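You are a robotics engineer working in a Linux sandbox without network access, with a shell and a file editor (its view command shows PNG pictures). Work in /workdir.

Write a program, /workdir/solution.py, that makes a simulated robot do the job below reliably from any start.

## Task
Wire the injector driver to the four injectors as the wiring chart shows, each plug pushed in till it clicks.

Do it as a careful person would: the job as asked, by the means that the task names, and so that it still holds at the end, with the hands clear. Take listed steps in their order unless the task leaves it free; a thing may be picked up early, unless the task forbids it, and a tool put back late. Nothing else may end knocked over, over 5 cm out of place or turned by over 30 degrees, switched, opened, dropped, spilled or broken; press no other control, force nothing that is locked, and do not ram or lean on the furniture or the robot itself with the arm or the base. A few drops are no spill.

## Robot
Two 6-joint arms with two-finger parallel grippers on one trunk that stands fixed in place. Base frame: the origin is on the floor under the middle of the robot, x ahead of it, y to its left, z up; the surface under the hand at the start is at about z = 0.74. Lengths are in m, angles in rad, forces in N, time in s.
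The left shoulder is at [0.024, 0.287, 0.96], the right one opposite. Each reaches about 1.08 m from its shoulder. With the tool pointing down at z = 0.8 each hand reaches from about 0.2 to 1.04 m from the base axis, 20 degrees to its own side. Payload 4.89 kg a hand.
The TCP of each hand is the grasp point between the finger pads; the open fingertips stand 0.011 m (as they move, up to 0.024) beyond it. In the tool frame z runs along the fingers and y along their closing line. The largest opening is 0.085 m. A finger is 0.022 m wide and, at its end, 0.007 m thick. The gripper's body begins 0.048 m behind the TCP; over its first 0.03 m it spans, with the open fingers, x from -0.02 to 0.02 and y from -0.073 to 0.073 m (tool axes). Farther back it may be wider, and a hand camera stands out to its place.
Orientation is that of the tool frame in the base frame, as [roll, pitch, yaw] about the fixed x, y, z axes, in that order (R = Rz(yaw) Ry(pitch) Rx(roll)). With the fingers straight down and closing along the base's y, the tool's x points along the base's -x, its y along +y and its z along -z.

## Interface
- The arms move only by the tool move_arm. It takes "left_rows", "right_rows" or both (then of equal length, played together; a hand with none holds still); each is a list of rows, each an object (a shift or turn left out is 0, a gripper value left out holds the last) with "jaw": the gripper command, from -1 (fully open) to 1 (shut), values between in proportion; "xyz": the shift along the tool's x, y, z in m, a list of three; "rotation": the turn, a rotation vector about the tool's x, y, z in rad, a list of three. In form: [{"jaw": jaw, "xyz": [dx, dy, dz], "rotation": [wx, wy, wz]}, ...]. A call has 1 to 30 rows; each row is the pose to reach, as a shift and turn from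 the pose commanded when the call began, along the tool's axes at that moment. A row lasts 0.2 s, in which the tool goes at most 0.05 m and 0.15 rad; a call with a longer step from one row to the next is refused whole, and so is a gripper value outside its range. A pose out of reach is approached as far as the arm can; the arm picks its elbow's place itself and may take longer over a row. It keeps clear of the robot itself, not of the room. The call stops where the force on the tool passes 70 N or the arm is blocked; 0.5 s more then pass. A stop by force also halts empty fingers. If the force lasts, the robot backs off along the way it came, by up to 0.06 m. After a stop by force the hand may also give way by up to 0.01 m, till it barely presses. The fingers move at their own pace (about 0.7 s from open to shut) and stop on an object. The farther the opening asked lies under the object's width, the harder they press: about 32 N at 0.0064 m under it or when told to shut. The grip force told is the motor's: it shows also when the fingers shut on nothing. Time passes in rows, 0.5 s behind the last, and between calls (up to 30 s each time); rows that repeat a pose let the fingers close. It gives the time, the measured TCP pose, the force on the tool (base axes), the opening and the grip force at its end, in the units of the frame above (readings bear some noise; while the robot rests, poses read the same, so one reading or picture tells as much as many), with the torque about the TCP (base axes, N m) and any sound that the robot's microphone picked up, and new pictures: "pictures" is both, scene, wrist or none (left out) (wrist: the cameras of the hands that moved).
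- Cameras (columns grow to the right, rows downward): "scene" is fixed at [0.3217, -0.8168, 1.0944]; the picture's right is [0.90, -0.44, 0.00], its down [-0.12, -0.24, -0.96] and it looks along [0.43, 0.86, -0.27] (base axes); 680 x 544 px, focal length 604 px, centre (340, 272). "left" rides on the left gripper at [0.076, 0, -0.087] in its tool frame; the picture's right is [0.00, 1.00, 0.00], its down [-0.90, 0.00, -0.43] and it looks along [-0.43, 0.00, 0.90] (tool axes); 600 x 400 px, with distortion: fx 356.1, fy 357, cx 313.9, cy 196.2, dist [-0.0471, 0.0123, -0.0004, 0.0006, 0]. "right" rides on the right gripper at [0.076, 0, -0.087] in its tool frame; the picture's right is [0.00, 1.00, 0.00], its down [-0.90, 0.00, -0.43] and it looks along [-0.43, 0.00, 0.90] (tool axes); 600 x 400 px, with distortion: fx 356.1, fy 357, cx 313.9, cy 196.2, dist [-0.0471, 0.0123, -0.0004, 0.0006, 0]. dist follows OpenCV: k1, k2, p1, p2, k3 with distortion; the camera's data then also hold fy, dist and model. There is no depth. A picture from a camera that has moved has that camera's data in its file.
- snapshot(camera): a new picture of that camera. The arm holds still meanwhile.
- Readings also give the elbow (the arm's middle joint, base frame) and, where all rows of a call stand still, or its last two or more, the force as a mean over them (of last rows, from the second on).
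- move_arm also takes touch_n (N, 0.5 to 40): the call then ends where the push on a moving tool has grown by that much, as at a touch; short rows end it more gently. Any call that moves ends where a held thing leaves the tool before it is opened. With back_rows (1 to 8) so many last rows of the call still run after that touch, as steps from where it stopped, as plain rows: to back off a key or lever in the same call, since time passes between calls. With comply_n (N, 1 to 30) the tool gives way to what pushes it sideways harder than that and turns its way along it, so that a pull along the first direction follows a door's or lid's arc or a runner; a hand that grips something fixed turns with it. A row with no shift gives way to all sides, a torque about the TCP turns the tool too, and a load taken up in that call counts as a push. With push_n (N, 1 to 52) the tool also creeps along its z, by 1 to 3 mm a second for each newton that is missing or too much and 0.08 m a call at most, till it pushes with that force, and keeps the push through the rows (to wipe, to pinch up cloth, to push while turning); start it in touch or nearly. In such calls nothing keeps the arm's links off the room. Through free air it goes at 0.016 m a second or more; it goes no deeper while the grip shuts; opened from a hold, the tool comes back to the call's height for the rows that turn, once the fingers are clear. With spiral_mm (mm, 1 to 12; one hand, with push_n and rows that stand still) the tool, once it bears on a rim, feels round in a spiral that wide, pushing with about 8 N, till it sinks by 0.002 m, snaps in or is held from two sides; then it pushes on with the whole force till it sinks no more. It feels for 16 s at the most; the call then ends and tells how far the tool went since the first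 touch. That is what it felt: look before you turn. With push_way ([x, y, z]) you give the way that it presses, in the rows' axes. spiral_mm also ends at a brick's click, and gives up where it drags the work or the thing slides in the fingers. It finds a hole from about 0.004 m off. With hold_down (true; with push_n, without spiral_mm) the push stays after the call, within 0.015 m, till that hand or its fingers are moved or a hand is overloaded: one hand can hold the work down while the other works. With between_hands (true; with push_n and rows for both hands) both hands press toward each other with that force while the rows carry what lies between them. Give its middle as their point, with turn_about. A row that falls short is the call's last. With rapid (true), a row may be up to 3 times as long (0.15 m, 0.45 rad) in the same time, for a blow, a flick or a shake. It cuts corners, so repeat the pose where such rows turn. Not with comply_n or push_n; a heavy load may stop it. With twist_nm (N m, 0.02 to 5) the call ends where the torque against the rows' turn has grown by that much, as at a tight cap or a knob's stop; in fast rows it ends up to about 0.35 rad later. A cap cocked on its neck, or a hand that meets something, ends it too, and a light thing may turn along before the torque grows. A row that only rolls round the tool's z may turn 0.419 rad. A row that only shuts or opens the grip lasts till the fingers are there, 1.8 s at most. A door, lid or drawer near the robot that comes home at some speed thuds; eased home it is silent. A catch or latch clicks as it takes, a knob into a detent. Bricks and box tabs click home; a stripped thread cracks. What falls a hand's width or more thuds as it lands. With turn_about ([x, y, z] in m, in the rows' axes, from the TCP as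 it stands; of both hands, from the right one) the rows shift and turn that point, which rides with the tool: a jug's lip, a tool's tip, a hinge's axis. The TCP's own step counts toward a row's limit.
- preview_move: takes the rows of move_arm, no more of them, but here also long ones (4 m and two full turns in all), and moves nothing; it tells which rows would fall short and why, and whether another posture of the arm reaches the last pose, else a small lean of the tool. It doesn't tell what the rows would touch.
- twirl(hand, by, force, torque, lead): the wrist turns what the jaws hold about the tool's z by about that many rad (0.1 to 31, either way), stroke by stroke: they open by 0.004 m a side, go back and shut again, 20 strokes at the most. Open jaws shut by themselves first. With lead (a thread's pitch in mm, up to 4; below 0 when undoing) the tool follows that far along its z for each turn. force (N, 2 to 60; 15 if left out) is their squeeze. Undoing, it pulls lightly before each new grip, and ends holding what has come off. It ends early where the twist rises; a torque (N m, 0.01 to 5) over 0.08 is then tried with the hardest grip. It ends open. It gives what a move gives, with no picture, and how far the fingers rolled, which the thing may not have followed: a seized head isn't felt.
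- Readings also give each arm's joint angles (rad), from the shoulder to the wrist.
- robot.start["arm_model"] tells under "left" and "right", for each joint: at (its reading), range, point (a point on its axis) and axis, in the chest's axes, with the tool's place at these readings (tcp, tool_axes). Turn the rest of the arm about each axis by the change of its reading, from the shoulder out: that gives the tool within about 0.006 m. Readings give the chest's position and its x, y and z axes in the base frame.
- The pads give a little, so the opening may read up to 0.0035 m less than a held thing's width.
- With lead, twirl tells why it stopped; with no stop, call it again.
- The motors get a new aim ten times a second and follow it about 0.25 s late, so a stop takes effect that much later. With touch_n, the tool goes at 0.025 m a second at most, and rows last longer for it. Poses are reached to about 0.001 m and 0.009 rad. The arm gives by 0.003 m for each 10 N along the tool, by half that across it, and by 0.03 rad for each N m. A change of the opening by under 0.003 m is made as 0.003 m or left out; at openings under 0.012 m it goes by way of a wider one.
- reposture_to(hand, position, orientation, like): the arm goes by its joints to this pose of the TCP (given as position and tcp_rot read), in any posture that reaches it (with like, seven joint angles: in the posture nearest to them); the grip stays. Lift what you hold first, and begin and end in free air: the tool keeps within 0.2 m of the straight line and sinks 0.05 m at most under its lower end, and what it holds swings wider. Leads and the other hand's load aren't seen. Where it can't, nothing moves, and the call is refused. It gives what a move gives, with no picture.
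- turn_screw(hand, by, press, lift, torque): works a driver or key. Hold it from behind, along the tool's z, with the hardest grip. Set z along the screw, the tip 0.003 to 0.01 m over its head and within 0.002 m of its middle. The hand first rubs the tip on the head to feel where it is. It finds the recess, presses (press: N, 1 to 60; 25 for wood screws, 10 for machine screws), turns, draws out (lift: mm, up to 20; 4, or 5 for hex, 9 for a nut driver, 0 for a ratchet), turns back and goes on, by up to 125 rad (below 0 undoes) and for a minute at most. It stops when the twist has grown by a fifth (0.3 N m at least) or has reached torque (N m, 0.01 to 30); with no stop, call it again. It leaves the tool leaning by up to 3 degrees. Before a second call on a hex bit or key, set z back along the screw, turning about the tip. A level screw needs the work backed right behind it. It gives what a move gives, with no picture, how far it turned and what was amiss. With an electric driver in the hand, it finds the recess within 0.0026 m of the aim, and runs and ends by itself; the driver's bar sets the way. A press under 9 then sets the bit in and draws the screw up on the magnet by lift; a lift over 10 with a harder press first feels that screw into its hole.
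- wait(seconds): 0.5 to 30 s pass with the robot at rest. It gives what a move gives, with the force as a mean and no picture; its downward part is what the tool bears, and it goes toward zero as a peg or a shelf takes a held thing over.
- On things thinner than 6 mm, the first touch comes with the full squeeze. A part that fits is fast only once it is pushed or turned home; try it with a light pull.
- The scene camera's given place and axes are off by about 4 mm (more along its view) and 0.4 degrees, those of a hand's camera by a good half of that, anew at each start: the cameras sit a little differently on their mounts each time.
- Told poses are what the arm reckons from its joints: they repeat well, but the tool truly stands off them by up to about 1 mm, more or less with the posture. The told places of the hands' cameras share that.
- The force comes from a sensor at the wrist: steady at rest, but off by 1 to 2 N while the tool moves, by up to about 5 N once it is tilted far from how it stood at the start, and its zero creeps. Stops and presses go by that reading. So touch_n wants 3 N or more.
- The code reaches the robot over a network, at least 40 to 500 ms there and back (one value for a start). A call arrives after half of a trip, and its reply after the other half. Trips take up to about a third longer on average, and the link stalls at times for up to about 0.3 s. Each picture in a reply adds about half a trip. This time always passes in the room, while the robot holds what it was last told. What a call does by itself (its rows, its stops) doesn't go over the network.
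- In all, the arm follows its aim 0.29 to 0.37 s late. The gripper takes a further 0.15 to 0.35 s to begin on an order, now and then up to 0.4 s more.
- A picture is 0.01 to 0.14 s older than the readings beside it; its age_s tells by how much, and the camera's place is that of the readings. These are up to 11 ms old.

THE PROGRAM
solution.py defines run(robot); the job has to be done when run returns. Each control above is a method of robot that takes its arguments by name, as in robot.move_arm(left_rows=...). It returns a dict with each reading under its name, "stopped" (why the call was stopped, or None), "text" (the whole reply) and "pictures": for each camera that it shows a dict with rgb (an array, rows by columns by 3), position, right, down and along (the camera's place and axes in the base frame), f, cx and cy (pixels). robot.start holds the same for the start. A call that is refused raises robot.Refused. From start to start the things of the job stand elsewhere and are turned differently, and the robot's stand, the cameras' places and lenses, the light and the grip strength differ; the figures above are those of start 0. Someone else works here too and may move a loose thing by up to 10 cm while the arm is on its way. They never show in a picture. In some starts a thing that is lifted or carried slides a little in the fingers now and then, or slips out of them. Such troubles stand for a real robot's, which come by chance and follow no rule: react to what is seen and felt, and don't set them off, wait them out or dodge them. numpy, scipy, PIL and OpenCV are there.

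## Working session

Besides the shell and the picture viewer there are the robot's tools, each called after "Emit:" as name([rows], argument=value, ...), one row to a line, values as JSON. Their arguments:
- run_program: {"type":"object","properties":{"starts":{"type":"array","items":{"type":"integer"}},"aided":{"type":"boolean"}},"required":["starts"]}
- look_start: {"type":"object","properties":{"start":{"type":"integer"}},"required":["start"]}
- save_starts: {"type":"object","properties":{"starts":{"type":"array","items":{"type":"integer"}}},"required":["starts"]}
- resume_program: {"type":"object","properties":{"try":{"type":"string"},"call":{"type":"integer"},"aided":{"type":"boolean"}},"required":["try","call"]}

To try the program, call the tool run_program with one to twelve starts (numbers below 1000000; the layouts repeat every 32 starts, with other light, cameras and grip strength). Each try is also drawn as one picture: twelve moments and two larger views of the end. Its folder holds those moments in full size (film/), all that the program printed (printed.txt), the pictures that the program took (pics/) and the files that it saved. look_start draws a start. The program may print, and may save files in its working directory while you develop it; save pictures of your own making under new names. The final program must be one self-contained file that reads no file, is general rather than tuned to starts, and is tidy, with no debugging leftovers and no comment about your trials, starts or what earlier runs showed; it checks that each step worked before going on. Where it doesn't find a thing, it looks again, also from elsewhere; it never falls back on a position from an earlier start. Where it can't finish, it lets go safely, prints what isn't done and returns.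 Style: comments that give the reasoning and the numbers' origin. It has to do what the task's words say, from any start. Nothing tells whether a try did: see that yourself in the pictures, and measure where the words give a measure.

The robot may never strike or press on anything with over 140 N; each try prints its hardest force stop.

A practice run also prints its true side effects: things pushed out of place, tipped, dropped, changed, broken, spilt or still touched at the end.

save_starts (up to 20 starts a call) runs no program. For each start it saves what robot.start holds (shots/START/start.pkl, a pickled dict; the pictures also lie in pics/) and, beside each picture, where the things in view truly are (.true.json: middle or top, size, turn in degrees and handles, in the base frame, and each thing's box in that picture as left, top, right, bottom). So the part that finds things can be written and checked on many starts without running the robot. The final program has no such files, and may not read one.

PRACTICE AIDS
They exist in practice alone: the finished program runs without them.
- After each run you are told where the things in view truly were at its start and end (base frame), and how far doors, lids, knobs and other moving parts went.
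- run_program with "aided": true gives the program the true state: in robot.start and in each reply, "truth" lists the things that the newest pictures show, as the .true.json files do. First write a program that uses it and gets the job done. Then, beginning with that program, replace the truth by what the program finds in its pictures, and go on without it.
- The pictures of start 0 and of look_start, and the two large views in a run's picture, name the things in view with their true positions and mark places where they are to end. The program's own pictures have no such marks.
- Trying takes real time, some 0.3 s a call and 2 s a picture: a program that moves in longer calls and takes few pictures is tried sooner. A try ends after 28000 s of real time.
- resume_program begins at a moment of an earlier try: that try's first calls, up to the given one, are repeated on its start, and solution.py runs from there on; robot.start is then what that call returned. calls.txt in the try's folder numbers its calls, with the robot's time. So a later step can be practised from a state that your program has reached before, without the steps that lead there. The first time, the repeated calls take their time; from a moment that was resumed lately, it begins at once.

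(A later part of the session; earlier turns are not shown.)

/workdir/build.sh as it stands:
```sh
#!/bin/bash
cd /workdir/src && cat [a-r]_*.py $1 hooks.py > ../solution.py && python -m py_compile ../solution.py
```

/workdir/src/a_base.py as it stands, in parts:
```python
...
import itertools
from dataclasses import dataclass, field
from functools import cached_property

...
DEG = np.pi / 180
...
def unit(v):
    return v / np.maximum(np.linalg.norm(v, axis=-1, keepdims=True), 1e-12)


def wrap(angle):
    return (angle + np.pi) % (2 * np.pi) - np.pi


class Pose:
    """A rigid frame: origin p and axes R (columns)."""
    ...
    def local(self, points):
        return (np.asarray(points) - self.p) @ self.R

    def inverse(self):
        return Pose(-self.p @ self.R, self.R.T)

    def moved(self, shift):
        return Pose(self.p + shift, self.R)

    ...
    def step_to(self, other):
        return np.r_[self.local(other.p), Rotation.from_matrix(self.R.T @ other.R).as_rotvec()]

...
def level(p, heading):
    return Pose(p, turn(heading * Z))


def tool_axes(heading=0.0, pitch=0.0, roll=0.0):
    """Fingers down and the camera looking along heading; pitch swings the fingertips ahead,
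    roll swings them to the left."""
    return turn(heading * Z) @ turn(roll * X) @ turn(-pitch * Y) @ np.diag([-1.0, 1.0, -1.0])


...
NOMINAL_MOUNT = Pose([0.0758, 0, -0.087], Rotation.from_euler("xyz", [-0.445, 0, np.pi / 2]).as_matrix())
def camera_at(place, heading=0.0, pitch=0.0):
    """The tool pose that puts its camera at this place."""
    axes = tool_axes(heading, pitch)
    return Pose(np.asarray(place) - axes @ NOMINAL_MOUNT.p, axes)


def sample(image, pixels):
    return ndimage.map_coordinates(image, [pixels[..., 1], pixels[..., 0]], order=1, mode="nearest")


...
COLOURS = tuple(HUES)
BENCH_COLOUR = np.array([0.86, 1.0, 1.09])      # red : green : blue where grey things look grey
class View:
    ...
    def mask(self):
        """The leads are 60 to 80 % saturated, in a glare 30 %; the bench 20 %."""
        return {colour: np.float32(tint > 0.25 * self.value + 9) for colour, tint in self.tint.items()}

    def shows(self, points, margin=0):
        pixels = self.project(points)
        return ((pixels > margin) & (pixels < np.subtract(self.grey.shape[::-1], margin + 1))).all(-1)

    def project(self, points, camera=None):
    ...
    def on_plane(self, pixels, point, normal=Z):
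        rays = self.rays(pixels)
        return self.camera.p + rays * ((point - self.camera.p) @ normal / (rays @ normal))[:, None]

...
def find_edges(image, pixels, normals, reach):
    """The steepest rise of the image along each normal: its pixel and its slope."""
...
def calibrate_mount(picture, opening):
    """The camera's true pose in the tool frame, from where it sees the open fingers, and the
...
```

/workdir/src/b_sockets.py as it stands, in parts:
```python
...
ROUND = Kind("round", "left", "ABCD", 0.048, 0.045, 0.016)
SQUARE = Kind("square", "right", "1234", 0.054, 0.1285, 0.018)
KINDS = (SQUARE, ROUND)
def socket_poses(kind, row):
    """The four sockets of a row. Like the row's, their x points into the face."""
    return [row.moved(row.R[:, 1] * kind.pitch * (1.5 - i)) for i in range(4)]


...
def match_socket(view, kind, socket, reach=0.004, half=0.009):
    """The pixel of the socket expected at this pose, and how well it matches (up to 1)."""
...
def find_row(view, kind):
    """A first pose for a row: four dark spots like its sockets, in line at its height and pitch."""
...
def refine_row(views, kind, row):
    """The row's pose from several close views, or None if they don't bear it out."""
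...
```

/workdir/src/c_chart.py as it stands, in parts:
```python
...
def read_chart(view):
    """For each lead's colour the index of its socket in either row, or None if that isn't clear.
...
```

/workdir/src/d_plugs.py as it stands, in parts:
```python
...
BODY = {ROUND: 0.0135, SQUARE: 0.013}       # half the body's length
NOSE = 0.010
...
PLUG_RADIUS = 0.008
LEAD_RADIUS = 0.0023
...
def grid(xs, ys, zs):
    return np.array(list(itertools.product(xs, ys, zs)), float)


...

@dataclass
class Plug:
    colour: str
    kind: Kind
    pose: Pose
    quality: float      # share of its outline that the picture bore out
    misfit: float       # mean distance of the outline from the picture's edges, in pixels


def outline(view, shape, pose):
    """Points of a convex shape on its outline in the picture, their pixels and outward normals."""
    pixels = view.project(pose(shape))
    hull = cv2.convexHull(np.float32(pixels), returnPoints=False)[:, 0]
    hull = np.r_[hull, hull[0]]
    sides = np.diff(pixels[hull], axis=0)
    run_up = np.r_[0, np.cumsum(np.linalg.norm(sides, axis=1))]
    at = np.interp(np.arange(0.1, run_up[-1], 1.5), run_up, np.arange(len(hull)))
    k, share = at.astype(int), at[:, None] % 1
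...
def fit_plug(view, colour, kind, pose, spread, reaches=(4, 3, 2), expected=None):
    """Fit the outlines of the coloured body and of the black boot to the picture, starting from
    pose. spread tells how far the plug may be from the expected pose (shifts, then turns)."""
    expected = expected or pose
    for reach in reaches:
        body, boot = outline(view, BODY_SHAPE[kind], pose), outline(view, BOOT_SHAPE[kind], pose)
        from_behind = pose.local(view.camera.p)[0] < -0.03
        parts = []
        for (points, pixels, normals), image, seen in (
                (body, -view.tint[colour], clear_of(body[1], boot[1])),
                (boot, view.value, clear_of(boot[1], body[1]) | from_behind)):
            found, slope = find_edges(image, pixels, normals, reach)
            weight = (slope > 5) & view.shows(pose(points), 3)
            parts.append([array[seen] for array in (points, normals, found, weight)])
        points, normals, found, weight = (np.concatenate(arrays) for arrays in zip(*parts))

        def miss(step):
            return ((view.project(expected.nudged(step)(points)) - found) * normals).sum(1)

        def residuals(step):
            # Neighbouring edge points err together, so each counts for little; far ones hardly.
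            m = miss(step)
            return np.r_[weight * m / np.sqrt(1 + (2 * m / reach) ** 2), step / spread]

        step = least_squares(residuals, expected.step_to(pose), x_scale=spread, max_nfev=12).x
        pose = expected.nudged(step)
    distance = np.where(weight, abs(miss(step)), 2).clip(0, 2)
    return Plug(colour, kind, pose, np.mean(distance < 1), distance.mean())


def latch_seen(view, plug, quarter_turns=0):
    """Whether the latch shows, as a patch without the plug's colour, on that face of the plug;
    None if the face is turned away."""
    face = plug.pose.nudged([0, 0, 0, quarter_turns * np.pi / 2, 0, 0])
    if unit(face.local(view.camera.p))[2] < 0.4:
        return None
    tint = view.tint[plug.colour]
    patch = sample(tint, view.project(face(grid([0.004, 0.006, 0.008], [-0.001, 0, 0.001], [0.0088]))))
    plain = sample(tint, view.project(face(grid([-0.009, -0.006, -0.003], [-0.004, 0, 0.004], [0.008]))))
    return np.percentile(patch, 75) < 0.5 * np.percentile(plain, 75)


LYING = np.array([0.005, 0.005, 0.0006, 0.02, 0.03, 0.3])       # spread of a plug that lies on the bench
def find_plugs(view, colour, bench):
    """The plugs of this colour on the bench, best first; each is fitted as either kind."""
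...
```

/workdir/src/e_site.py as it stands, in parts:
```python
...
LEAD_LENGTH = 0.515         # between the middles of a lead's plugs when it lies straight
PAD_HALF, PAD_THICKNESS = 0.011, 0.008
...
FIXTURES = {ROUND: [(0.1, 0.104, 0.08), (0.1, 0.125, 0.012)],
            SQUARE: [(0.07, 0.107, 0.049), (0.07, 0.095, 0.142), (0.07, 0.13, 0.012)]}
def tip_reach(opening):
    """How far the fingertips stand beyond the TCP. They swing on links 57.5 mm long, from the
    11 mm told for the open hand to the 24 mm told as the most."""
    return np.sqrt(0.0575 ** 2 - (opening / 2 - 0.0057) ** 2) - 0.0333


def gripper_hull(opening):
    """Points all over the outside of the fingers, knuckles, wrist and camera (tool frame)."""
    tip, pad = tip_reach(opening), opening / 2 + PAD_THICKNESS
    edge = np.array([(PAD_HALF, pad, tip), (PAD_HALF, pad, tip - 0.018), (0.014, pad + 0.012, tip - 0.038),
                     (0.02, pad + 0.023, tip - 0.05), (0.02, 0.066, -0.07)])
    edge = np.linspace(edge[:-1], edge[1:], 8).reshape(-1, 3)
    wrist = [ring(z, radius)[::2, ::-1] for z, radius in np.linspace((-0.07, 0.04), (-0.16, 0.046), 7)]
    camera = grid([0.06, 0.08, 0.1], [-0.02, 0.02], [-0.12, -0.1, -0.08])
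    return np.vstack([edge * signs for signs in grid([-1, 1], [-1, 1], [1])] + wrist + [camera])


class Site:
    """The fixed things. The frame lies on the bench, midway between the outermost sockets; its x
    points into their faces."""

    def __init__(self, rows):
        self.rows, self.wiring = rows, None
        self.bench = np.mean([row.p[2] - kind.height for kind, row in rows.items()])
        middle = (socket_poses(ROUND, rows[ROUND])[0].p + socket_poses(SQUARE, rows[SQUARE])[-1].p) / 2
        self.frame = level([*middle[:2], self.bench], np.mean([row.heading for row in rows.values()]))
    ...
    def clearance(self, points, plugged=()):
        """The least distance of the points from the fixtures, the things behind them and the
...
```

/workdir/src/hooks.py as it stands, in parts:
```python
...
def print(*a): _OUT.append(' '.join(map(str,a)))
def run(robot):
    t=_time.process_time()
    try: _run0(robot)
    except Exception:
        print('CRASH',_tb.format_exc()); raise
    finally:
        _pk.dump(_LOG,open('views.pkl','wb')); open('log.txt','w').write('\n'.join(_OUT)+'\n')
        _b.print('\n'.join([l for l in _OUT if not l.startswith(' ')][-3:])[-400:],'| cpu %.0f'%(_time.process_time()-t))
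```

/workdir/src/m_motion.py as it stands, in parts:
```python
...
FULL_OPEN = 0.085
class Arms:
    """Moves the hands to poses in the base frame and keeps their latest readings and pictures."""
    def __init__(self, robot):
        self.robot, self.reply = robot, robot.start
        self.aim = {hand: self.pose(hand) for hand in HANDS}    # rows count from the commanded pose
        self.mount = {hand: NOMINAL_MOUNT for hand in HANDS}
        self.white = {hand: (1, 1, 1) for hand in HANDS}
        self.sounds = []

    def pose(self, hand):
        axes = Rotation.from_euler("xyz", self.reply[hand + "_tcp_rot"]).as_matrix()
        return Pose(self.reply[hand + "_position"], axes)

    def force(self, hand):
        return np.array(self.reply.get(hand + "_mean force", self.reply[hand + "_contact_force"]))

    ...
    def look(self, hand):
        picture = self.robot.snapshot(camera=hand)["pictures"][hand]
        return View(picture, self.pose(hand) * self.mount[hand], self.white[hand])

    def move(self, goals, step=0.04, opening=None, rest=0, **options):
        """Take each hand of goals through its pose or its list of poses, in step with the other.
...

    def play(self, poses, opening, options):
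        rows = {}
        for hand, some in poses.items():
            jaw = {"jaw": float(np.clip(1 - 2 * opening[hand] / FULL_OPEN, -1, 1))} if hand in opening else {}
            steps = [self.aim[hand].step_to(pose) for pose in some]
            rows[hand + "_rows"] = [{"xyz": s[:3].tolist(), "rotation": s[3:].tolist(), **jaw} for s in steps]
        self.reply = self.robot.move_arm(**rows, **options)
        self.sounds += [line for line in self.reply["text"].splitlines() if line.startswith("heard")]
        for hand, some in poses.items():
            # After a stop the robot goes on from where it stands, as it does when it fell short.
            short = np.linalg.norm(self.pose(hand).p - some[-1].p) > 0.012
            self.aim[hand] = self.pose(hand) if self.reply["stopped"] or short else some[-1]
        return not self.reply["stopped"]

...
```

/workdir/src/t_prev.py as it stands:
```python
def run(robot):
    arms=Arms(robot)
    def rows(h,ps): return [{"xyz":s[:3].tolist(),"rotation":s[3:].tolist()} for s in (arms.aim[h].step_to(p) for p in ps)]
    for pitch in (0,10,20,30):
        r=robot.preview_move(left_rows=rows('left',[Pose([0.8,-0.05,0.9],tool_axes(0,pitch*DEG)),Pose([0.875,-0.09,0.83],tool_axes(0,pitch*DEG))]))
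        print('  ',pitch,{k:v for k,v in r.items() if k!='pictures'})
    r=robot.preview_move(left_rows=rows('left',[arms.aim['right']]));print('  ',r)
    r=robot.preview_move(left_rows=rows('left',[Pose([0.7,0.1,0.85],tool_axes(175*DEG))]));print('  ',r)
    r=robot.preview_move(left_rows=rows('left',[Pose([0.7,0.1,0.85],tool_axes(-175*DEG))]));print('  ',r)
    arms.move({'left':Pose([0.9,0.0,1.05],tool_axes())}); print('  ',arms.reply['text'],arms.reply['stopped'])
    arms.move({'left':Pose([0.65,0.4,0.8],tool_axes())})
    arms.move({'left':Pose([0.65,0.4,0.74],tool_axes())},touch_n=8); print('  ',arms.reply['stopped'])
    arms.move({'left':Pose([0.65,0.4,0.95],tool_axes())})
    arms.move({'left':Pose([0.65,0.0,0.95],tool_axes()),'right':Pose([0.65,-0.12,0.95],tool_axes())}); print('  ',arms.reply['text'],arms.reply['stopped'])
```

```bash
cd /workdir/src && rm t_prev.py t_survey.py && python - <<'E'
p='m_motion.py'; s=open(p).read()
a=s.index('    def play(self')
s=s[:a]+'''    def rows(self, hand, poses):
        steps = [self.aim[hand].step_to(pose) for pose in poses]
        return [{"xyz": step[:3].tolist(), "rotation": step[3:].tolist()} for step in steps]

    def play(self, poses, opening, options):
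        rows = {hand + "_rows": self.rows(hand, some) for hand, some in poses.items()}
        for hand, width in opening.items():
            rows[hand + "_rows"][0]["jaw"] = float(np.clip(1 - 2 * width / FULL_OPEN, -1, 1))
        self.reply = self.robot.move_arm(**rows, **options)
        self.heard += "".join(line for line in self.reply["text"].splitlines() if line.startswith("heard"))
        done = not self.reply["stopped"] and "out of reach" not in self.reply["text"]
        for hand, some in poses.items():
            # After a stop the robot counts its rows from near where it stood. Just where shows
            # at the end of the next move through free air.
            self.aim[hand] = some[-1] if done and hand not in self.adrift else self.pose(hand)
        self.adrift = self.adrift - set(poses) if done else self.adrift | set(poses)
        return done

    def hold(self, opening):
        """Stand still while the fingers go to these openings."""
        return self.move({hand: self.aim[hand] for hand in opening}, opening=opening, rest=2)

    def reaches(self, hand, poses):
        return "fall short" not in self.robot.preview_move(**{hand + "_rows": self.rows(hand, poses)})["text"]


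'''
s=s.replace("        self.sounds = []\n","        self.adrift = set()\n        self.heard = \"\"\n")
open(p,'w').write(s)

p='e_site.py'; s=open(p).read()
a=s.index('class Site:')
s=s[:a]+'''def clearance(points, boxes):
    """The least distance of the points from the boxes, each a frame and two corners."""
    return min((np.linalg.norm(frame.local(points) - frame.local(points).clip(low, high), axis=1).min()
                for frame, low, high in boxes), default=1)


class Site:
    """The fixed things. The frame lies on the bench, midway between the outermost sockets; its x
    points into their faces."""

    def __init__(self, rows):
        self.rows, self.wiring = rows, None
        self.bench = np.mean([row.p[2] - kind.height for kind, row in rows.items()])
        middle = (socket_poses(ROUND, rows[ROUND])[0].p + socket_poses(SQUARE, rows[SQUARE])[-1].p) / 2
        self.frame = level([*middle[:2], self.bench], np.mean([row.heading for row in rows.values()]))
        self.boxes = [(row, [0, -half, -1], [back, half, top - kind.height])
                      for kind, row in rows.items() for back, half, top in FIXTURES[kind]]
        self.boxes.append((self.frame, [0.1, -1, 0], [1, 1, 1]))       # the chart stands back there

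    def socket(self, colour, kind):
        return socket_poses(kind, self.rows[kind])[self.wiring[colour][kind]]

    def seat(self, colour, kind, out=0.0):
        """The pose of a plug that is home, or that far short of it."""
        return self.socket(colour, kind) * Pose(-(BODY[kind] + out) * X)

    def plug_boxes(self, ends):
        """The room that plugs take in their sockets, with the stiff first piece of their leads."""
        return [(self.socket(*end), [-0.07, -0.009, -0.009], [0, 0.009, 0.009]) for end in ends]

    @cached_property
    def bows(self):
        """The ground plan of each lead once it is wired. It is stiff, so it leaves both sockets
        straight and stands out in half an ellipse; its sag takes a twentieth of its length."""
        bows, angles = {}, np.linspace(0, np.pi, 25)[:, None]
        for colour in COLOURS:
            first, last = (self.seat(colour, kind).p[:2] for kind in KINDS)
            across = (first + last) / 2 + np.cos(angles) * (first - last) / 2
            curves = across - np.arange(0, 0.3, 0.002)[:, None, None] * np.sin(angles) * self.frame.R[:2, 0]
            lengths = np.linalg.norm(np.diff(curves, axis=1), axis=2).sum(1)
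            bows[colour] = np.float32(curves[abs(lengths - 0.97 * LEAD_LENGTH).argmin()])
        return bows

    def outside_bows(self, point, colours):
        """How far outside the bows of these leads a point lies; negative inside one."""
        return min((-cv2.pointPolygonTest(self.bows[colour], (point[0], point[1]), True) for colour in colours), default=1)


'''
open(p,'w').write(s)

p='d_plugs.py'; s=open(p).read()
s=s.replace('''    misfit: float       # mean distance of the outline from the picture's edges, in pixels
''','''    misfit: float       # mean distance of the outline from the picture's edges, in pixels
    view: View

    @property
    def end(self):
        return self.colour, self.kind

    @property
    def box(self):
        return self.pose, [-0.024, -0.008, -0.008], [0.022, 0.008, 0.008]
''').replace("distance.mean())","distance.mean(), view)").replace("@dataclass\nclass Plug","@dataclass(eq=False)\nclass Plug")
s=s.replace('''            found, slope = find_edges(image, pixels, normals, reach)
''','''            found, slope = find_edges(image, pixels, normals, reach)
''')
open(p,'w').write(s)
E
cat > f_layout.py <<'E'
# ---------------------------------------------------------------- how the leads lie

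def times_over(view, upper, lower):
    """How often the view shows one lead lying over another: it cuts that one's picture in two."""
    def pieces(mask):
        return ndimage.label(cv2.dilate(mask, np.ones((3, 3))), np.ones((3, 3)))[0]

    apart, joined = pieces(view.mask[lower]), pieces(view.mask[lower] + view.mask[upper])
    large = (np.bincount(apart.ravel()) > 150)[apart] & (apart > 0)
    return len(np.unique(apart[large])) - len(np.unique(joined[large]))


class Layout:
    """What views of the bench show of the loose ends, each a colour and a kind."""

    def __init__(self, site, ends):
        self.site, self.ends = site, ends
        self.colours = [colour for colour in COLOURS if any((colour, kind) in ends for kind in KINDS)]
        self.views = []
        self.spots = {colour: [] for colour in self.colours}    # each spot: the sightings of one plug
        self.plugs = {}                                         # by colour and kind
        self.over = dict.fromkeys(itertools.permutations(self.colours, 2), 0)

    def add(self, view):
        self.views.append(view)
        for pair in self.over:
            self.over[pair] += times_over(view, *pair)
        for colour, spots in self.spots.items():
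            seats = [self.site.seat(colour, kind).p for kind in KINDS if (colour, kind) not in self.ends]
            for fits in find_plugs(view, colour, self.site.bench):
                place = fits[ROUND].pose.p
                if any(np.linalg.norm(view.on_plane(view.project(place), seat) - seat) < 0.015 for seat in seats):
                    continue
                same = [spot for spot in spots if np.linalg.norm(spot[0][ROUND].pose.p - place) < 0.015]
                if same:
                    same[0].append(fits)
                else:
                    spots.append([fits])
            self.plugs[colour] = self.tell_apart(spots, [kind for kind in KINDS if (colour, kind) in self.ends])

    @staticmethod
    def tell_apart(spots, kinds):
        """Which spot is which end: by the fit of its outline, and by whether it shows a latch."""
        def best(spot, kind):
            return min((fits[kind] for fits in spot), key=lambda plug: plug.misfit)

        def merit(spot, kind):
            if spot is None:
                return 0
            latch = np.mean([bool(latch_seen(fits[SQUARE])) for fits in spot])
            return 2 - best(spot, kind).misfit + 0.1 * len(spot) + 0.3 * (latch if kind is SQUARE else 1 - latch)

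        choice = max(itertools.permutations(spots + [None] * len(kinds), len(kinds)),
                     key=lambda choice: sum(map(merit, choice, kinds)))
        return {kind: best(spot, kind) for spot, kind in zip(choice, kinds) if spot}

    def lacks(self, colour):
        return any((colour, kind) in self.ends and kind not in self.plugs[colour] for kind in KINDS)

    def boxes(self, colours):
        return [plug.box for colour in colours for plug in self.plugs[colour].values()]

    def crowding(self, points, colours):
        """The share of these points on the bench where a lead of one of the colours lies."""
        shown = np.array([view.shows(points) for view in self.views])
        taken = np.array([leads_at(view, points, colours) for view in self.views])
        return np.mean((shown & taken).sum(0) / np.maximum(shown.sum(0), 1))


def leads_at(view, points, colours):
    pixels = view.project(points)
    return sum((sample(view.mask[colour], pixels) for colour in colours), np.zeros(len(points))) > 0.5


E
sed -i 's/def latch_seen(view, plug, quarter_turns=0):/def latch_seen(plug, quarter_turns=0):/; s/^    face = plug.pose.nudged/    view, face = plug.view, plug.pose.nudged/' d_plugs.py
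cat > n_work.py <<'E'
# ---------------------------------------------------------------- the job

class Setback(Exception):
    """A step didn't work."""


ENDS = list(itertools.product(COLOURS, KINDS))
SIDE = {ROUND: 1, SQUARE: -1}       # where each end belongs, along the site's y
TRAVEL = 0.2                        # height of the TCP over the bench that clears the injectors
HOVER = 0.06                        # from here the hand's camera has the plug in mid-picture


def others(colour):
    return [other for other in COLOURS if other != colour]


@dataclass
class Grip:
    """A way to take a plug that lies on the bench, with the hand's camera on the side of its lead."""
    back: float             # from the middle of its body to the middle of the pads
    width: float            # of the plug there
    pitch: float = 0.0
    roll: float = 0.0
    yaw: float = 0.0
    tips: float = 0.002     # height of the fingertips' lowest corner over the bench

    @property
    def opening(self):
        return self.width + 0.01

    def tool(self, plug, opening=None):
        opening = opening or self.opening
        axes = tool_axes(plug.heading + self.yaw, self.pitch, self.roll)
        rise = self.tips - PLUG_RADIUS + abs(axes[2, :2]) @ [PAD_HALF, opening / 2 + PAD_THICKNESS]
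        return Pose(plug(-self.back * X) + axes[:, 2] * (rise / axes[2, 2] - tip_reach(opening)), axes)

    def room(self, plug, boxes):
        """The gripper's least distance from the boxes on its way in."""
        hull = gripper_hull(self.opening)
        return clearance(self.tool(plug)(np.vstack([hull - short * Z for short in (0, HOVER / 2, HOVER)])), boxes)

    def sweep(self, plug):
        """Points on the bench that the closing fingers pass over."""
        aside = np.linspace(self.width / 2 + 0.002, self.opening / 2 + PAD_THICKNESS + 0.001, 7)
        along = np.linspace(-PAD_HALF, PAD_HALF, 7) - self.back
        return level(plug.p, plug.heading)(grid(along, np.r_[aside, -aside], [LEAD_RADIUS - PLUG_RADIUS]))


class Job:
    def __init__(self, robot):
        self.arms = Arms(robot)
        self.site = None
        self.pitch = {}                         # by end: how the tool must lean to reach its socket
        self.plugged = set()                    # ends
        self.held = {}                          # by kind: the plug's pose in the tool frame
        self.drags = dict.fromkeys(ENDS, 0)
        self.balked = set()                     # ends that couldn't be taken where they lie

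    # ------------------------------------------------------------ looking

    def look_from(self, goals):
        self.arms.move(goals, rest=1, opening=dict.fromkeys(goals, FULL_OPEN))
        return {hand: self.arms.look(hand) for hand in goals}

    def viewpoint(self, place, pitch):
        return camera_at(self.site.frame(place), self.site.frame.heading, pitch * DEG)

    def survey(self):
        arms = self.arms
        first = self.look_from({'left':camera_at([0.50,0.10,1.05],0,32*DEG),'right':camera_at([0.50,-0.22,1.08],0,35*DEG)})
        rows = {kind: find_row(first[kind.hand], kind) for kind in KINDS}
        self.site = Site(rows)
        views = self.look_from({kind.hand: self.viewpoint([-0.26, 0.2 * SIDE[kind], 0.3], -10) for kind in KINDS})
        for hand, view in views.items():
            arms.mount[hand], quality = calibrate_mount(view.picture, arms.opening(hand))
            bench = np.median(view.rgb[100:300, 200:420].reshape(-1, 3), 0)
            arms.white[hand] = bench / bench[1] / BENCH_COLOUR
            print("  mount", hand, quality)
            first[hand].camera = first[hand].camera * NOMINAL_MOUNT.inverse() * arms.mount[hand]
        rows = {kind: find_row(first[kind.hand], kind) for kind in KINDS}
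        close = [self.look_from({k.hand: camera_at(rows[k]([-back, 0, up]), rows[k].heading, pitch * DEG) for k in KINDS})
                 for back, up, pitch in ((0.13, 0.17, 15), (0.17, 0.08, 42))]
        rows = {k: refine_row([v[k.hand] for v in close], k, rows[k]) for k in KINDS}
        self.site = Site(rows)
        for k in KINDS: print('  ROW',k.name,rows[k].p.round(4).tolist(),round(rows[k].heading,4))
        arms.move({"left": self.viewpoint([-0.2, 0.3, 0.36], -10), "right": self.viewpoint([-0.08, -0.05, 0.3], 45)}, rest=1)
        self.site.wiring = read_chart(arms.look("right"))
        self.withdraw(KINDS)
        for colour, kind in ENDS:
            # 15 mm to spare, and room to lift the fingers off the plug.
            place, heading = self.site.socket(colour, kind)([0, 0, 0.05]), rows[kind].heading
            self.pitch[colour, kind] = next((pitch for pitch in np.arange(0, 30, 5) * DEG if arms.reaches(
                kind.hand, [Pose(place, tool_axes(heading, pitch))])), 30 * DEG)
        print("  pitch", [round(p / DEG) for p in self.pitch.values()])

    def overview(self):
        layout = Layout(self.site, set(ENDS) - self.plugged)
        for count, (ahead, aside, pitch) in enumerate([(-0.12, 0.18, -8), (-0.24, 0.18, -8), (-0.1, 0.36, 5), (-0.24, 0.42, -8), (-0.36, 0.13, 15)]):
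            if count < 2 or any(map(layout.lacks, layout.colours)):
                for view in self.look_from({kind.hand: self.viewpoint([ahead, aside * SIDE[kind], 0.36], pitch) for kind in KINDS}).values():
                    layout.add(view)
        print("  over", {k: v for k, v in layout.over.items() if v})
        for c in layout.colours: print("  lies", c, *["%s %s %d q%.2f %s" % (k.name, (self.site.frame.local(p.pose.p)[:2] * 1e3).round(), p.pose.heading / DEG, p.quality, latch_seen(p)) for k, p in layout.plugs[c].items()])
        return layout

    def inspect(self):
        """Look at the plugs that should be home. Gives how far out those stand that aren't."""
        rows = self.site.rows
        views = self.look_from({k.hand: camera_at(rows[k]([-0.1, 0, 0.2]), rows[k].heading, 5 * DEG) for k in KINDS})
        for colour, kind in sorted(self.plugged, key=ENDS.index):
            seat = self.site.seat(colour, kind)
            plug = fit_plug(views[kind.hand], colour, kind, seat, np.array([0.005, 0.001, 0.0005, 0.01, 0.02, 0.02]), (10, 5, 3, 2))
            print("  seated", colour, kind.name, round(plug.quality, 2), (seat.step_to(plug.pose)[:3] * 1e3).round(1))
            if plug.quality < 0.4:
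                self.plugged.remove((colour, kind))

    # ------------------------------------------------------------ handling

    def withdraw(self, kinds):
        """Draw the hands back along their fingers, then up and out of each other's way."""
        paths = {}
        for kind in kinds:
            clear = self.arms.aim[kind.hand] * Pose(-0.03 * Z)
            x, y, z = self.site.frame.local(clear.p)
            paths[kind.hand] = [clear, Pose(self.site.frame([min(x, -0.06), y, max(z, TRAVEL)]), clear.R),
                                self.viewpoint([-0.16, 0.34 * SIDE[kind], 0.36], 0)]
        self.arms.move(paths)

    def reach(self, plugs, grips):
        """Bring the open fingers round the plugs. Each is sighted again from close above."""
        arms = self.arms

        def tools(short=0.0):
            return {kind.hand: grips[kind].tool(plug.pose) * Pose(-short * Z) for kind, plug in plugs.items()}

        if len(plugs) == 1:
            (kind, plug), = plugs.items()
            aside = max(0.34, 0.36 - SIDE[kind] * self.site.frame.local(plug.pose.p)[1])
            arms.move({k.hand: self.viewpoint([-0.2, aside * SIDE[k], 0.36], 0) for k in KINDS if k is not kind})
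        if not arms.move({hand: [pose.moved((self.site.bench + TRAVEL - pose.p[2]) * Z), pose] for hand, pose in tools(HOVER).items()},
                         step=0.03, opening={kind.hand: grips[kind].opening for kind in plugs}, rest=2):
            self.balked |= {plug.end for plug in plugs.values()}
            raise Setback("the hand can't get over the plug")
        for kind, plug in plugs.items():
            view = arms.look(kind.hand)
            lying = level([*plug.pose.p[:2], self.site.bench + PLUG_RADIUS], plug.pose.heading)
            plugs[kind] = plug = fit_plug(view, plug.colour, kind, lying, LYING, (8, 4, 2))
            crowd = leads_at(view, grips[kind].sweep(plug.pose), others(plug.colour)).mean()
            print("  hover", plug.colour, kind.name, round(plug.quality, 2), (lying.step_to(plug.pose) * 1e3).round(1), "crowd %.2f" % crowd)
            if plug.quality < 0.45:
                raise Setback("the plug isn't where it was")
            if crowd > 0.02:
                grips[kind].tips = 2 * LEAD_RADIUS + 0.0004
        if not (arms.move(tools(0.03), step=0.015) and arms.move(tools(), touch_n=8)):
            blocked = {plug.end for kind, plug in plugs.items() if np.linalg.norm(arms.pose(kind.hand).p - tools()[kind.hand].p) > 0.003}
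            if blocked:
                self.balked |= blocked
                raise Setback("something is in the fingers' way")

    def sight_held(self, colour, kind):
        view = self.arms.look(kind.hand)
        tool = self.arms.pose(kind.hand)
        plug = fit_plug(view, colour, kind, tool * self.held[kind], np.array([0.002, 0.0003, 0.0004, 0.01, 0.03, 0.01]), (10, 5, 3, 2))
        print("  held", colour, kind.name, round(plug.quality, 2), (self.held[kind].step_to(tool.inverse() * plug.pose) * 1e3).round(1), latch_seen(plug), "was", (self.held[kind].p * 1e3).round(1).tolist(), "grip", self.arms.reply[kind.hand + "_grasp_force"])
        self.held[kind] = tool.inverse() * plug.pose
        return view

    def check_hold(self):
        lost = [kind for kind in self.held if abs(self.arms.opening(kind.hand) - kind.width) > 0.003]
        for kind in lost:
            del self.held[kind]
        if lost:
            raise Setback(f"the {lost[0].name} plug isn't properly in the fingers")

    def firm_grip(self, plug):
        return Grip(0.003, plug.kind.width, self.pitch[plug.end])

    def take(self, plugs):
        arms = self.arms
        grips = {kind: self.firm_grip(plug) for kind, plug in plugs.items()}
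        self.reach(plugs, grips)
        arms.hold({kind.hand: 0 for kind in plugs})
        missed = {plug.end for kind, plug in plugs.items() if abs(arms.opening(kind.hand) - kind.width) > 0.0015}
        if missed:
            self.balked |= missed
            raise Setback("the fingers didn't close on the plug alone")
        for kind, plug in plugs.items():
            self.held[kind] = Pose(arms.pose(kind.hand).local(plug.pose.p) * [1, 0, 1], tool_axes(0, grips[kind].pitch).T)

    def bring(self, goals, step=0.025, **options):
        """Move the held plugs to these poses."""
        done = self.arms.move({kind.hand: pose * self.held[kind].inverse() for kind, pose in goals.items()}, step, **options)
        self.check_hold()
        if not done:
            raise Setback("the move was stopped")

    def where(self, kind):
        return self.arms.pose(kind.hand) * self.held[kind]

    def carry_both(self, colour):
        """Lift a whole lead and bring its plugs before their rows. It is held nearly taut, so that
        it doesn't sweep the bench, and goes out from under the wired leads and back over them."""
        frame = self.site.frame

        def taut(ends, height):
            middle, way = (ends[ROUND] + ends[SQUARE]) / 2, unit(ends[ROUND] - ends[SQUARE])
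            return {kind: frame * level([*(middle + SIDE[kind] * way * (LEAD_LENGTH - 0.01) / 2), height],
                                        np.arctan2(*SIDE[kind] * way[::-1])) for kind in KINDS}

        ends = {kind: np.minimum(frame.local(self.where(kind).p)[:2], [-0.09, 1]) for kind in KINDS}
        inward = 0.003 * unit(self.where(SQUARE).p - self.where(ROUND).p)
        self.bring({kind: self.where(kind).moved(0.03 * Z + SIDE[kind] * inward) for kind in KINDS}, 0.015)
        self.bring(taut(ends, 0.07))
        front = min([-0.12] + [frame.local(np.c_[self.site.bows[c], np.zeros(25)])[:, 0].min() - 0.04 for c, _ in self.plugged])
        ends = {kind: np.array([front, SIDE[kind]]) for kind in KINDS}
        self.bring(taut(ends, 0.07))
        self.bring(taut(ends, 0.17))
        across = frame.local(self.site.socket(colour, SQUARE).p)[1]
        self.bring({SQUARE: frame * level([-0.08, across, 0.17], 0), ROUND: frame * level([-0.08, across + 0.34, 0.15], 0)})

    def carry_one(self, colour, kind):
        frame = self.site.frame
        here, there = self.where(kind), self.site.seat(colour, kind, 0.07)
        inward = unit((self.site.seat(colour, ROUND if kind is SQUARE else SQUARE, 0.1).p - here.p) * [1, 1, 0])
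        self.bring({kind: here.moved(0.03 * Z + 0.004 * inward)})
        self.bring({kind: here.moved((kind.height + 0.04) * Z + 0.03 * inward)})

    def insert(self, colour, kind):
        arms, site, hand = self.arms, self.site, kind.hand
        socket = site.socket(colour, kind)
        self.bring({kind: site.seat(colour, kind, 0.06).moved(0.04 * Z)})
        self.bring({kind: site.seat(colour, kind, NOSE + 0.012)}, 0.015, rest=2)
        idle = arms.force(hand)
        view = self.sight_held(colour, kind)
        pixel, score = match_socket(view, kind, socket, half=0.0065)
        seen = view.on_plane(pixel, socket.p, socket.R[:, 0])[0]
        print("  socket", round(score, 2), (socket.local(seen) * 1e3).round(1))
        arms.heard = ""
        for aside, up in np.array([(0, 0), (0, -1), (0, 1), (0, -2), (0, 2), (1, 0), (-1, 0)]) * 0.0015:
            seat = site.seat(colour, kind) * Pose([0, aside, up])
            self.bring({kind: seat * Pose(-(NOSE + 0.004) * X)})
            for ahead in np.arange(-0.007, 0.014, 0.002):
                self.bring({kind: seat * Pose(ahead * X)}, 0.003, rest=2)
                push, out = (idle - arms.force(hand)) @ socket.R[:, 0], -seat.local(self.where(kind).p)[0]
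                if "snap" in arms.heard or push > (12 if out > 0.0065 else 24):
                    break
            print("  in", (site.seat(colour, kind).step_to(self.where(kind)) * 1e3).round(1), "%.0f" % push, arms.heard)
            if "snap" in arms.heard:
                break
            self.bring({kind: seat * Pose(-(NOSE + 0.004) * X)}, 0.005)
        else:
            raise Setback("no click")
        home = self.where(kind)
        self.bring({kind: Pose(home.p, seat.R) * Pose(-0.0012 * X)}, rest=2)
        print("  tug", (home.step_to(self.where(kind))[:3] * 1e3).round(1), (arms.force(hand) - idle).round(1), "true", (arms.pose(hand).local(site.seat(colour, kind).p) * 1e3).round(1).tolist())
        arms.hold({hand: kind.width + 0.012})
        del self.held[kind]
        self.plugged.add((colour, kind))
        self.withdraw([kind])

    def wire(self, colour, plugs):
        self.take(plugs)
        if len(plugs) == 2:
            self.carry_both(colour)
        else:
            self.carry_one(colour, *plugs)
        for kind in KINDS:
            if kind in plugs:
                self.insert(colour, kind)

    def let_go(self):
        """Put down what is held, on its own side of the bench, and take the hands away."""
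        arms, frame = self.arms, self.site.frame
        free = [kind for kind in KINDS if kind not in self.held]
        if free:
            arms.hold({kind.hand: max(0.028, arms.opening(kind.hand) + 0.004) for kind in free})
            self.withdraw(free)
        for kind in list(self.held):
            tool, held = arms.aim[kind.hand], self.held.pop(kind)
            x, y, z = frame.local(tool(held.p))
            down = frame * level([-0.16, 0.25 * SIDE[kind], PLUG_RADIUS + 0.005], SIDE[kind] * np.pi / 2) * held.inverse()
            arms.move({kind.hand: [tool.moved(frame.R @ [min(0, -0.1 - x), 0, 0]), down.moved(max(z, 0.04) * Z), down.moved(0.03 * Z)]}, 0.025)
            arms.move({kind.hand: down}, touch_n=6)
            arms.hold({kind.hand: 0.035})
            self.withdraw([kind])

    def drag(self, plug, grip, goal):
        """Slide a plug over the bench. Leads in its way are pushed along, so no new crossing comes about."""
        arms, kind, hand = self.arms, plug.kind, plug.kind.hand
        print("drag", plug.colour, kind.name, "back %.3f roll %d pitch %d" % (grip.back, grip.roll / DEG, grip.pitch / DEG), "to", (self.site.frame.local(goal.p)[:2] * 1e3).round())
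        self.drags[plug.end] += 1
        self.balked.discard(plug.end)
        plugs = {kind: plug}
        self.reach(plugs, {kind: grip})
        # The narrower a leaning hand is, the deeper it can go.
        arms.hold({hand: grip.width + 0.004})
        arms.move({hand: grip.tool(plugs[kind].pose, grip.width)})
        arms.hold({hand: 0})
        if not 0.002 < arms.opening(hand) < grip.width + 0.003:
            raise Setback("the fingers didn't close on the plug alone")
        if not arms.move({hand: grip.tool(goal, grip.width).moved(0.001 * Z)}, touch_n=10):
            print("  drag stopped")
        here = arms.aim[hand] * grip.tool(goal, grip.width).inverse() * goal
        arms.move({hand: grip.tool(here, grip.width + 0.016)}, opening={hand: grip.width + 0.016}, rest=3)
        self.withdraw([kind])

    # ------------------------------------------------------------ planning

    def awkward(self, plug, layout, later):
        """Whether the plug can't be taken as it lies, once all leads but the later ones are wired."""
        wired = [colour for colour in others(plug.colour) if colour not in later]
        grip, place = self.firm_grip(plug), self.site.frame.inverse() * plug.pose
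        fresh = not self.drags[plug.end]
        return (plug.end in self.balked
                or abs(wrap(SIDE[plug.kind] * place.heading - 50 * DEG)) > 90 * DEG
                or grip.room(plug.pose, self.site.boxes + self.site.plug_boxes(itertools.product(wired, KINDS))) < 0.005
                or fresh and grip.room(plug.pose, layout.boxes(later)) < 0.001
                or fresh and self.site.outside_bows(plug.pose.p, wired) < 0.03)

    def loose_grip(self, plug, layout):
        """The best grip to drag a plug by, on its boot or its body; None if the hand has no room."""
        fixed = self.site.boxes + self.site.plug_boxes(self.plugged)
        loose = [colour for colour in layout.colours if colour != plug.colour]
        yaw = 0 if abs(wrap(plug.pose.heading - self.site.frame.heading)) < 140 * DEG else np.pi
        grips = [Grip(back, width, pitch * DEG, roll * DEG, yaw)
                 for back, width in ((BODY[plug.kind] + PAD_HALF + 0.0025, 0.009), (0.003, plug.kind.width))
                 for pitch in (0, 15) for roll in range(-40, 41, 5)]
        return min((grip for grip in grips if grip.room(plug.pose, fixed) > 0.003 and grip.room(plug.pose, layout.boxes(loose)) > 0.001),
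                   key=lambda grip: abs(grip.roll) * grip.width / 0.009 + grip.pitch + 3 * layout.crowding(grip.sweep(plug.pose), loose), default=None)

    def free_place(self, plug, layout, later):
        """Where to drag a plug: not far, not through other leads, and so that neither end of its
        lead will lie under a wired one."""
        wired = [colour for colour in others(plug.colour) if colour not in later]
        loose = [colour for colour in layout.colours if colour != plug.colour]
        mate = next((other for other in layout.plugs[plug.colour].values() if other is not plug), None)
        side = SIDE[plug.kind]
        anchor = self.site.seat(plug.colour, ROUND if plug.kind is SQUARE else SQUARE).p

        def cost(place):
            path = np.linspace(plug.pose.p, place, 8)[1:]
            total = np.linalg.norm(place - plug.pose.p)
            total += 0.5 * layout.crowding(place + grid(np.arange(-0.03, 0.031, 0.003), [-0.01, 0.01], [-0.005]), loose)
            total += 0.3 * layout.crowding(np.linspace(plug.pose.p, place, 40), loose)
            total += 5 * max(0, 0.035 - clearance(path, layout.boxes(loose)))
            places = [place]
            if mate:
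                span = np.linalg.norm(mate.pose.p - place)
                places.append(place + (mate.pose.p - place) * min(1, LEAD_LENGTH / span))
                total += 2 * max(0, LEAD_LENGTH - 0.01 - span)
            else:
                total += 50 * max(0, np.linalg.norm(anchor - place) - 0.88 * LEAD_LENGTH)
            return total + 10 * sum(max(0, 0.05 - self.site.outside_bows(p, wired)) for p in places)

        places = self.site.frame(grid(np.arange(-0.23, -0.1, 0.015), side * np.arange(0.1, 0.37, 0.015), [PLUG_RADIUS]))
        return level(min(places, key=cost), self.site.frame.heading + side * np.pi / 2)

    def next_step(self):
        layout = self.overview()

        @cache
        def troubles(colour, later):
            return [plug for plug in layout.plugs[colour].values() if self.awkward(plug, layout, later)]

        def steps(order):
            return [(colour, frozenset(order[i + 1:])) for i, colour in enumerate(order)]

        def cost(order):
            return sum(3 * sum(layout.over[upper, colour] for upper in later) + len(troubles(colour, later))
                       + 20 * len(later) * layout.lacks(colour) for colour, later in steps(order))

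        order = min(itertools.permutations(layout.colours), key=cost)
        print("  order", order, cost(order))
        for colour, later in steps(order):
            for plug in troubles(colour, later):
                grip = self.loose_grip(plug, layout)
                if grip and self.drags[plug.end] < 4:
                    return self.drag(plug, grip, self.free_place(plug, layout, later))
                print("NOGRIP", colour, plug.kind.name)
        colour, later = steps(order)[0]
        if layout.lacks(colour) or troubles(colour, later):
            raise RuntimeError("stuck " + colour)
        self.wire(colour, layout.plugs[colour])

    def work(self):
        self.survey()
        setbacks = 0
        while len(self.plugged) < len(ENDS) and setbacks < 6:
            try:
                self.next_step()
            except Setback as setback:
                print("SETBACK", setback)
                setbacks += 1
                self.let_go()
            if self.plugged:
                self.inspect()
        print("END", len(self.plugged), "setbacks", setbacks, "drags", sum(self.drags.values()))


def run(robot):
    try:
        Job(robot).work()
    except RuntimeError as e:
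        print("GAVE UP", e)
E
sed -i 's/from functools import cached_property/from functools import cache, cached_property/; s/import dataclass, field/import dataclass/' a_base.py
sed -i 's/^def gripper_hull/@cache\ndef gripper_hull/' e_site.py
sed -i 's/0.054, 0.1285, 0.018/0.054, 0.128, 0.018/' b_sockets.py
sed -i "s/\[-3:\])\[-400:\]/[-1:])[-200:]/; s/print('CRASH',_tb.format_exc()); raise/print('CRASH',_tb.format_exc())/" hooks.py
../build.sh
```

```text
(no output)
```

Emit:
run_program(starts=[9,7,0,1])

```text
start 9: the program ran to its end; ended at 459 s after 258 calls; force stops 0; side effects: none; picture: runs/010_start9/film.png
truly, at the start (base frame, m): red injector lead middle [0.682, -0.013, 0.743]; red round plug middle [0.618, 0.237, 0.748], turned 14.0 degrees; red square plug middle [0.757, -0.259, 0.748], turned -160.0 degrees; yellow injector lead middle [0.626, -0.156, 0.743]; yellow round plug middle [0.609, 0.101, 0.748], turned 4.0 degrees; yellow square plug middle [0.642, -0.413, 0.748], turned -176.0 degrees; green injector lead middle [0.755, -0.047, 0.743]; green round plug middle [0.698, 0.204, 0.748], turned 13.0 degrees; green square plug middle [0.81, -0.298, 0.748], turned -167.0 degrees; blue injector lead middle [0.743, -0.147, 0.744]; blue round plug middle [0.765, 0.11, 0.748], turned -5.0 degrees; blue square plug middle [0.729, -0.403, 0.748], turned -180.0 degrees
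truly, at the end (base frame, m): red injector lead middle [0.746, -0.042, 0.783]; red round plug middle [0.851, 0.102, 0.784], turned -89.0 degrees; red square plug middle [0.851, -0.179, 0.868], turned -90.0 degrees; yellow injector lead middle [0.753, -0.117, 0.8]; yellow round plug middle [0.851, 0.054, 0.784], turned -90.0 degrees; yellow square plug middle [0.85, -0.287, 0.868], turned -90.0 degrees; green injector lead middle [0.753, -0.172, 0.804]; green round plug middle [0.851, 0.006, 0.784], turned -90.0 degrees; green square plug middle [0.851, -0.341, 0.868], turned -91.0 degrees; blue injector lead middle [0.732, -0.143, 0.784]; blue round plug middle [0.851, -0.042, 0.784], turned -90.0 degrees; blue square plug middle [0.85, -0.233, 0.868], turned -90.0 degrees; wiring chart middle [1.112, -0.01, 0.873], turned -108.0 degrees
END 8 setbacks 0 drags 3 | cpu 21

start 7: the program ran to its end; ended at 284 s after 178 calls; force stops 0; side effects: none; picture: runs/010_start7/film.png
truly, at the start (base frame, m): red injector lead middle [0.759, 0.063, 0.743]; red round plug middle [0.774, 0.32, 0.748], turned -4.0 degrees; red square plug middle [0.734, -0.191, 0.748], turned 173.0 degrees; yellow injector lead middle [0.682, -0.051, 0.743]; yellow round plug middle [0.639, 0.202, 0.748], turned 7.0 degrees; yellow square plug middle [0.728, -0.303, 0.748], turned -172.0 degrees; green injector lead middle [0.696, 0.016, 0.746]; green round plug middle [0.65, 0.262, 0.748], turned 0.0 degrees; green square plug middle [0.79, -0.22, 0.748], turned -163.0 degrees; blue injector lead middle [0.693, 0.043, 0.744]; blue round plug middle [0.725, 0.297, 0.748], turned -2.0 degrees; blue square plug middle [0.67, -0.211, 0.748], turned -175.0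 degrees; yellow inlet cap middle [0.783, 0.565, 0.749], turned -90.0 degrees; red outlet cap middle [0.725, 0.62, 0.752], turned -90.0 degrees; red outlet cap middle [0.783, 0.62, 0.752], turned -90.0 degrees; brass restrictor middle [0.858, 0.589, 0.757], turned -90.0 degrees
truly, at the end (base frame, m): red injector lead middle [0.715, -0.043, 0.743]; red round plug middle [0.764, 0.21, 0.748], turned -8.0 degrees; red square plug middle [0.679, -0.297, 0.748], turned -178.0 degrees; yellow injector lead middle [0.666, -0.079, 0.743]; yellow round plug middle [0.643, 0.177, 0.748], turned 11.0 degrees; yellow square plug middle [0.665, -0.335, 0.748], turned -175.0 degrees; green injector lead middle [0.696, -0.076, 0.745]; green round plug middle [0.664, 0.177, 0.748], turned 5.0 degrees; green square plug middle [0.74, -0.328, 0.748], turned -177.0 degrees; blue injector lead middle [0.693, 0.04, 0.744]; blue round plug middle [0.725, 0.295, 0.748], turned -5.0 degrees; blue square plug middle [0.658, -0.215, 0.748], turned 174.0 degrees; yellow inlet cap middle [0.783, 0.565, 0.749], turned -90.0 degrees; small drive hub middle [0.805, -0.615, 0.759], turned -90.0 degrees; brass restrictor middle [0.858, 0.589, 0.757], turned -90.0 degrees; large pilot ring middle [0.895, -0.615, 0.751], turned -90.0 degrees
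END 0 setbacks 6 drags 7 | cpu 29

start 0: the program ran to its end; ended at 282 s after 192 calls; force stops 0; side effects: none; picture: runs/010_start0/film.png
truly, at the start (base frame, m): red injector lead middle [0.679, 0.026, 0.744]; red round plug middle [0.598, 0.265, 0.748], turned 12.0 degrees; red square plug middle [0.715, -0.212, 0.748], turned 164.0 degrees; yellow injector lead middle [0.595, -0.088, 0.743]; yellow round plug middle [0.603, 0.17, 0.748], turned -2.0 degrees; yellow square plug middle [0.586, -0.344, 0.748], turned 178.0 degrees; green injector lead middle [0.786, -0.007, 0.743]; green round plug middle [0.784, 0.251, 0.748], turned 0.0 degrees; green square plug middle [0.787, -0.264, 0.748], turned -180.0 degrees; blue injector lead middle [0.672, 0.023, 0.743]; blue round plug middle [0.7, 0.279, 0.748], turned -7.0 degrees; blue square plug middle [0.639, -0.232, 0.748], turned 173.0 degrees
truly, at the end (base frame, m): red injector lead middle [0.696, 0.01, 0.784]; red round plug middle [0.801, 0.152, 0.784], turned -90.0 degrees; red square plug middle [0.801, -0.129, 0.868], turned -90.0 degrees; yellow injector lead middle [0.703, -0.067, 0.799]; yellow round plug middle [0.8, 0.104, 0.784], turned -90.0 degrees; yellow square plug middle [0.801, -0.237, 0.868], turned -91.0 degrees; green injector lead middle [0.788, -0.01, 0.743]; green round plug middle [0.784, 0.248, 0.748], turned 0.0 degrees; green square plug middle [0.804, -0.267, 0.748], turned -175.0 degrees; blue injector lead middle [0.672, 0.023, 0.743]; blue round plug middle [0.7, 0.279, 0.748], turned -7.0 degrees; blue square plug middle [0.639, -0.232, 0.748], turned 173.0 degrees
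GAVE UP stuck green | cpu 22

start 1: the program ran to its end; ended at 477 s after 282 calls; force stops 0; side effects: none; picture: runs/010_start1/film.png
truly, at the start (base frame, m): red injector lead middle [0.766, 0.043, 0.743]; red round plug middle [0.796, 0.298, 0.748], turned -7.0 degrees; red square plug middle [0.734, -0.212, 0.748], turned 178.0 degrees; yellow injector lead middle [0.608, -0.054, 0.743]; yellow round plug middle [0.604, 0.204, 0.748], turned 1.0 degrees; yellow square plug middle [0.61, -0.311, 0.748], turned -179.0 degrees; green injector lead middle [0.761, -0.043, 0.745]; green round plug middle [0.727, 0.197, 0.748], turned -17.0 degrees; green square plug middle [0.819, -0.284, 0.748], turned 176.0 degrees; blue injector lead middle [0.807, -0.165, 0.743]; blue round plug middle [0.833, 0.092, 0.748], turned -6.0 degrees; blue square plug middle [0.781, -0.42, 0.748], turned 174.0 degrees
truly, at the end (base frame, m): red injector lead middle [0.743, 0.003, 0.786]; red round plug middle [0.85, 0.152, 0.784], turned -90.0 degrees; red square plug middle [0.851, -0.129, 0.868], turned -90.0 degrees; yellow injector lead middle [0.759, -0.069, 0.79]; yellow round plug middle [0.85, 0.104, 0.784], turned -90.0 degrees; yellow square plug middle [0.851, -0.237, 0.868], turned -91.0 degrees; green injector lead middle [0.757, -0.125, 0.796]; green round plug middle [0.851, 0.056, 0.784], turned -91.0 degrees; green square plug middle [0.851, -0.291, 0.868], turned -90.0 degrees; blue injector lead middle [0.769, -0.177, 0.743]; blue round plug middle [0.84, 0.069, 0.748], turned -19.0 degrees; blue square plug middle [0.772, -0.421, 0.748], turned -153.0 degrees
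GAVE UP stuck blue | cpu 32
```

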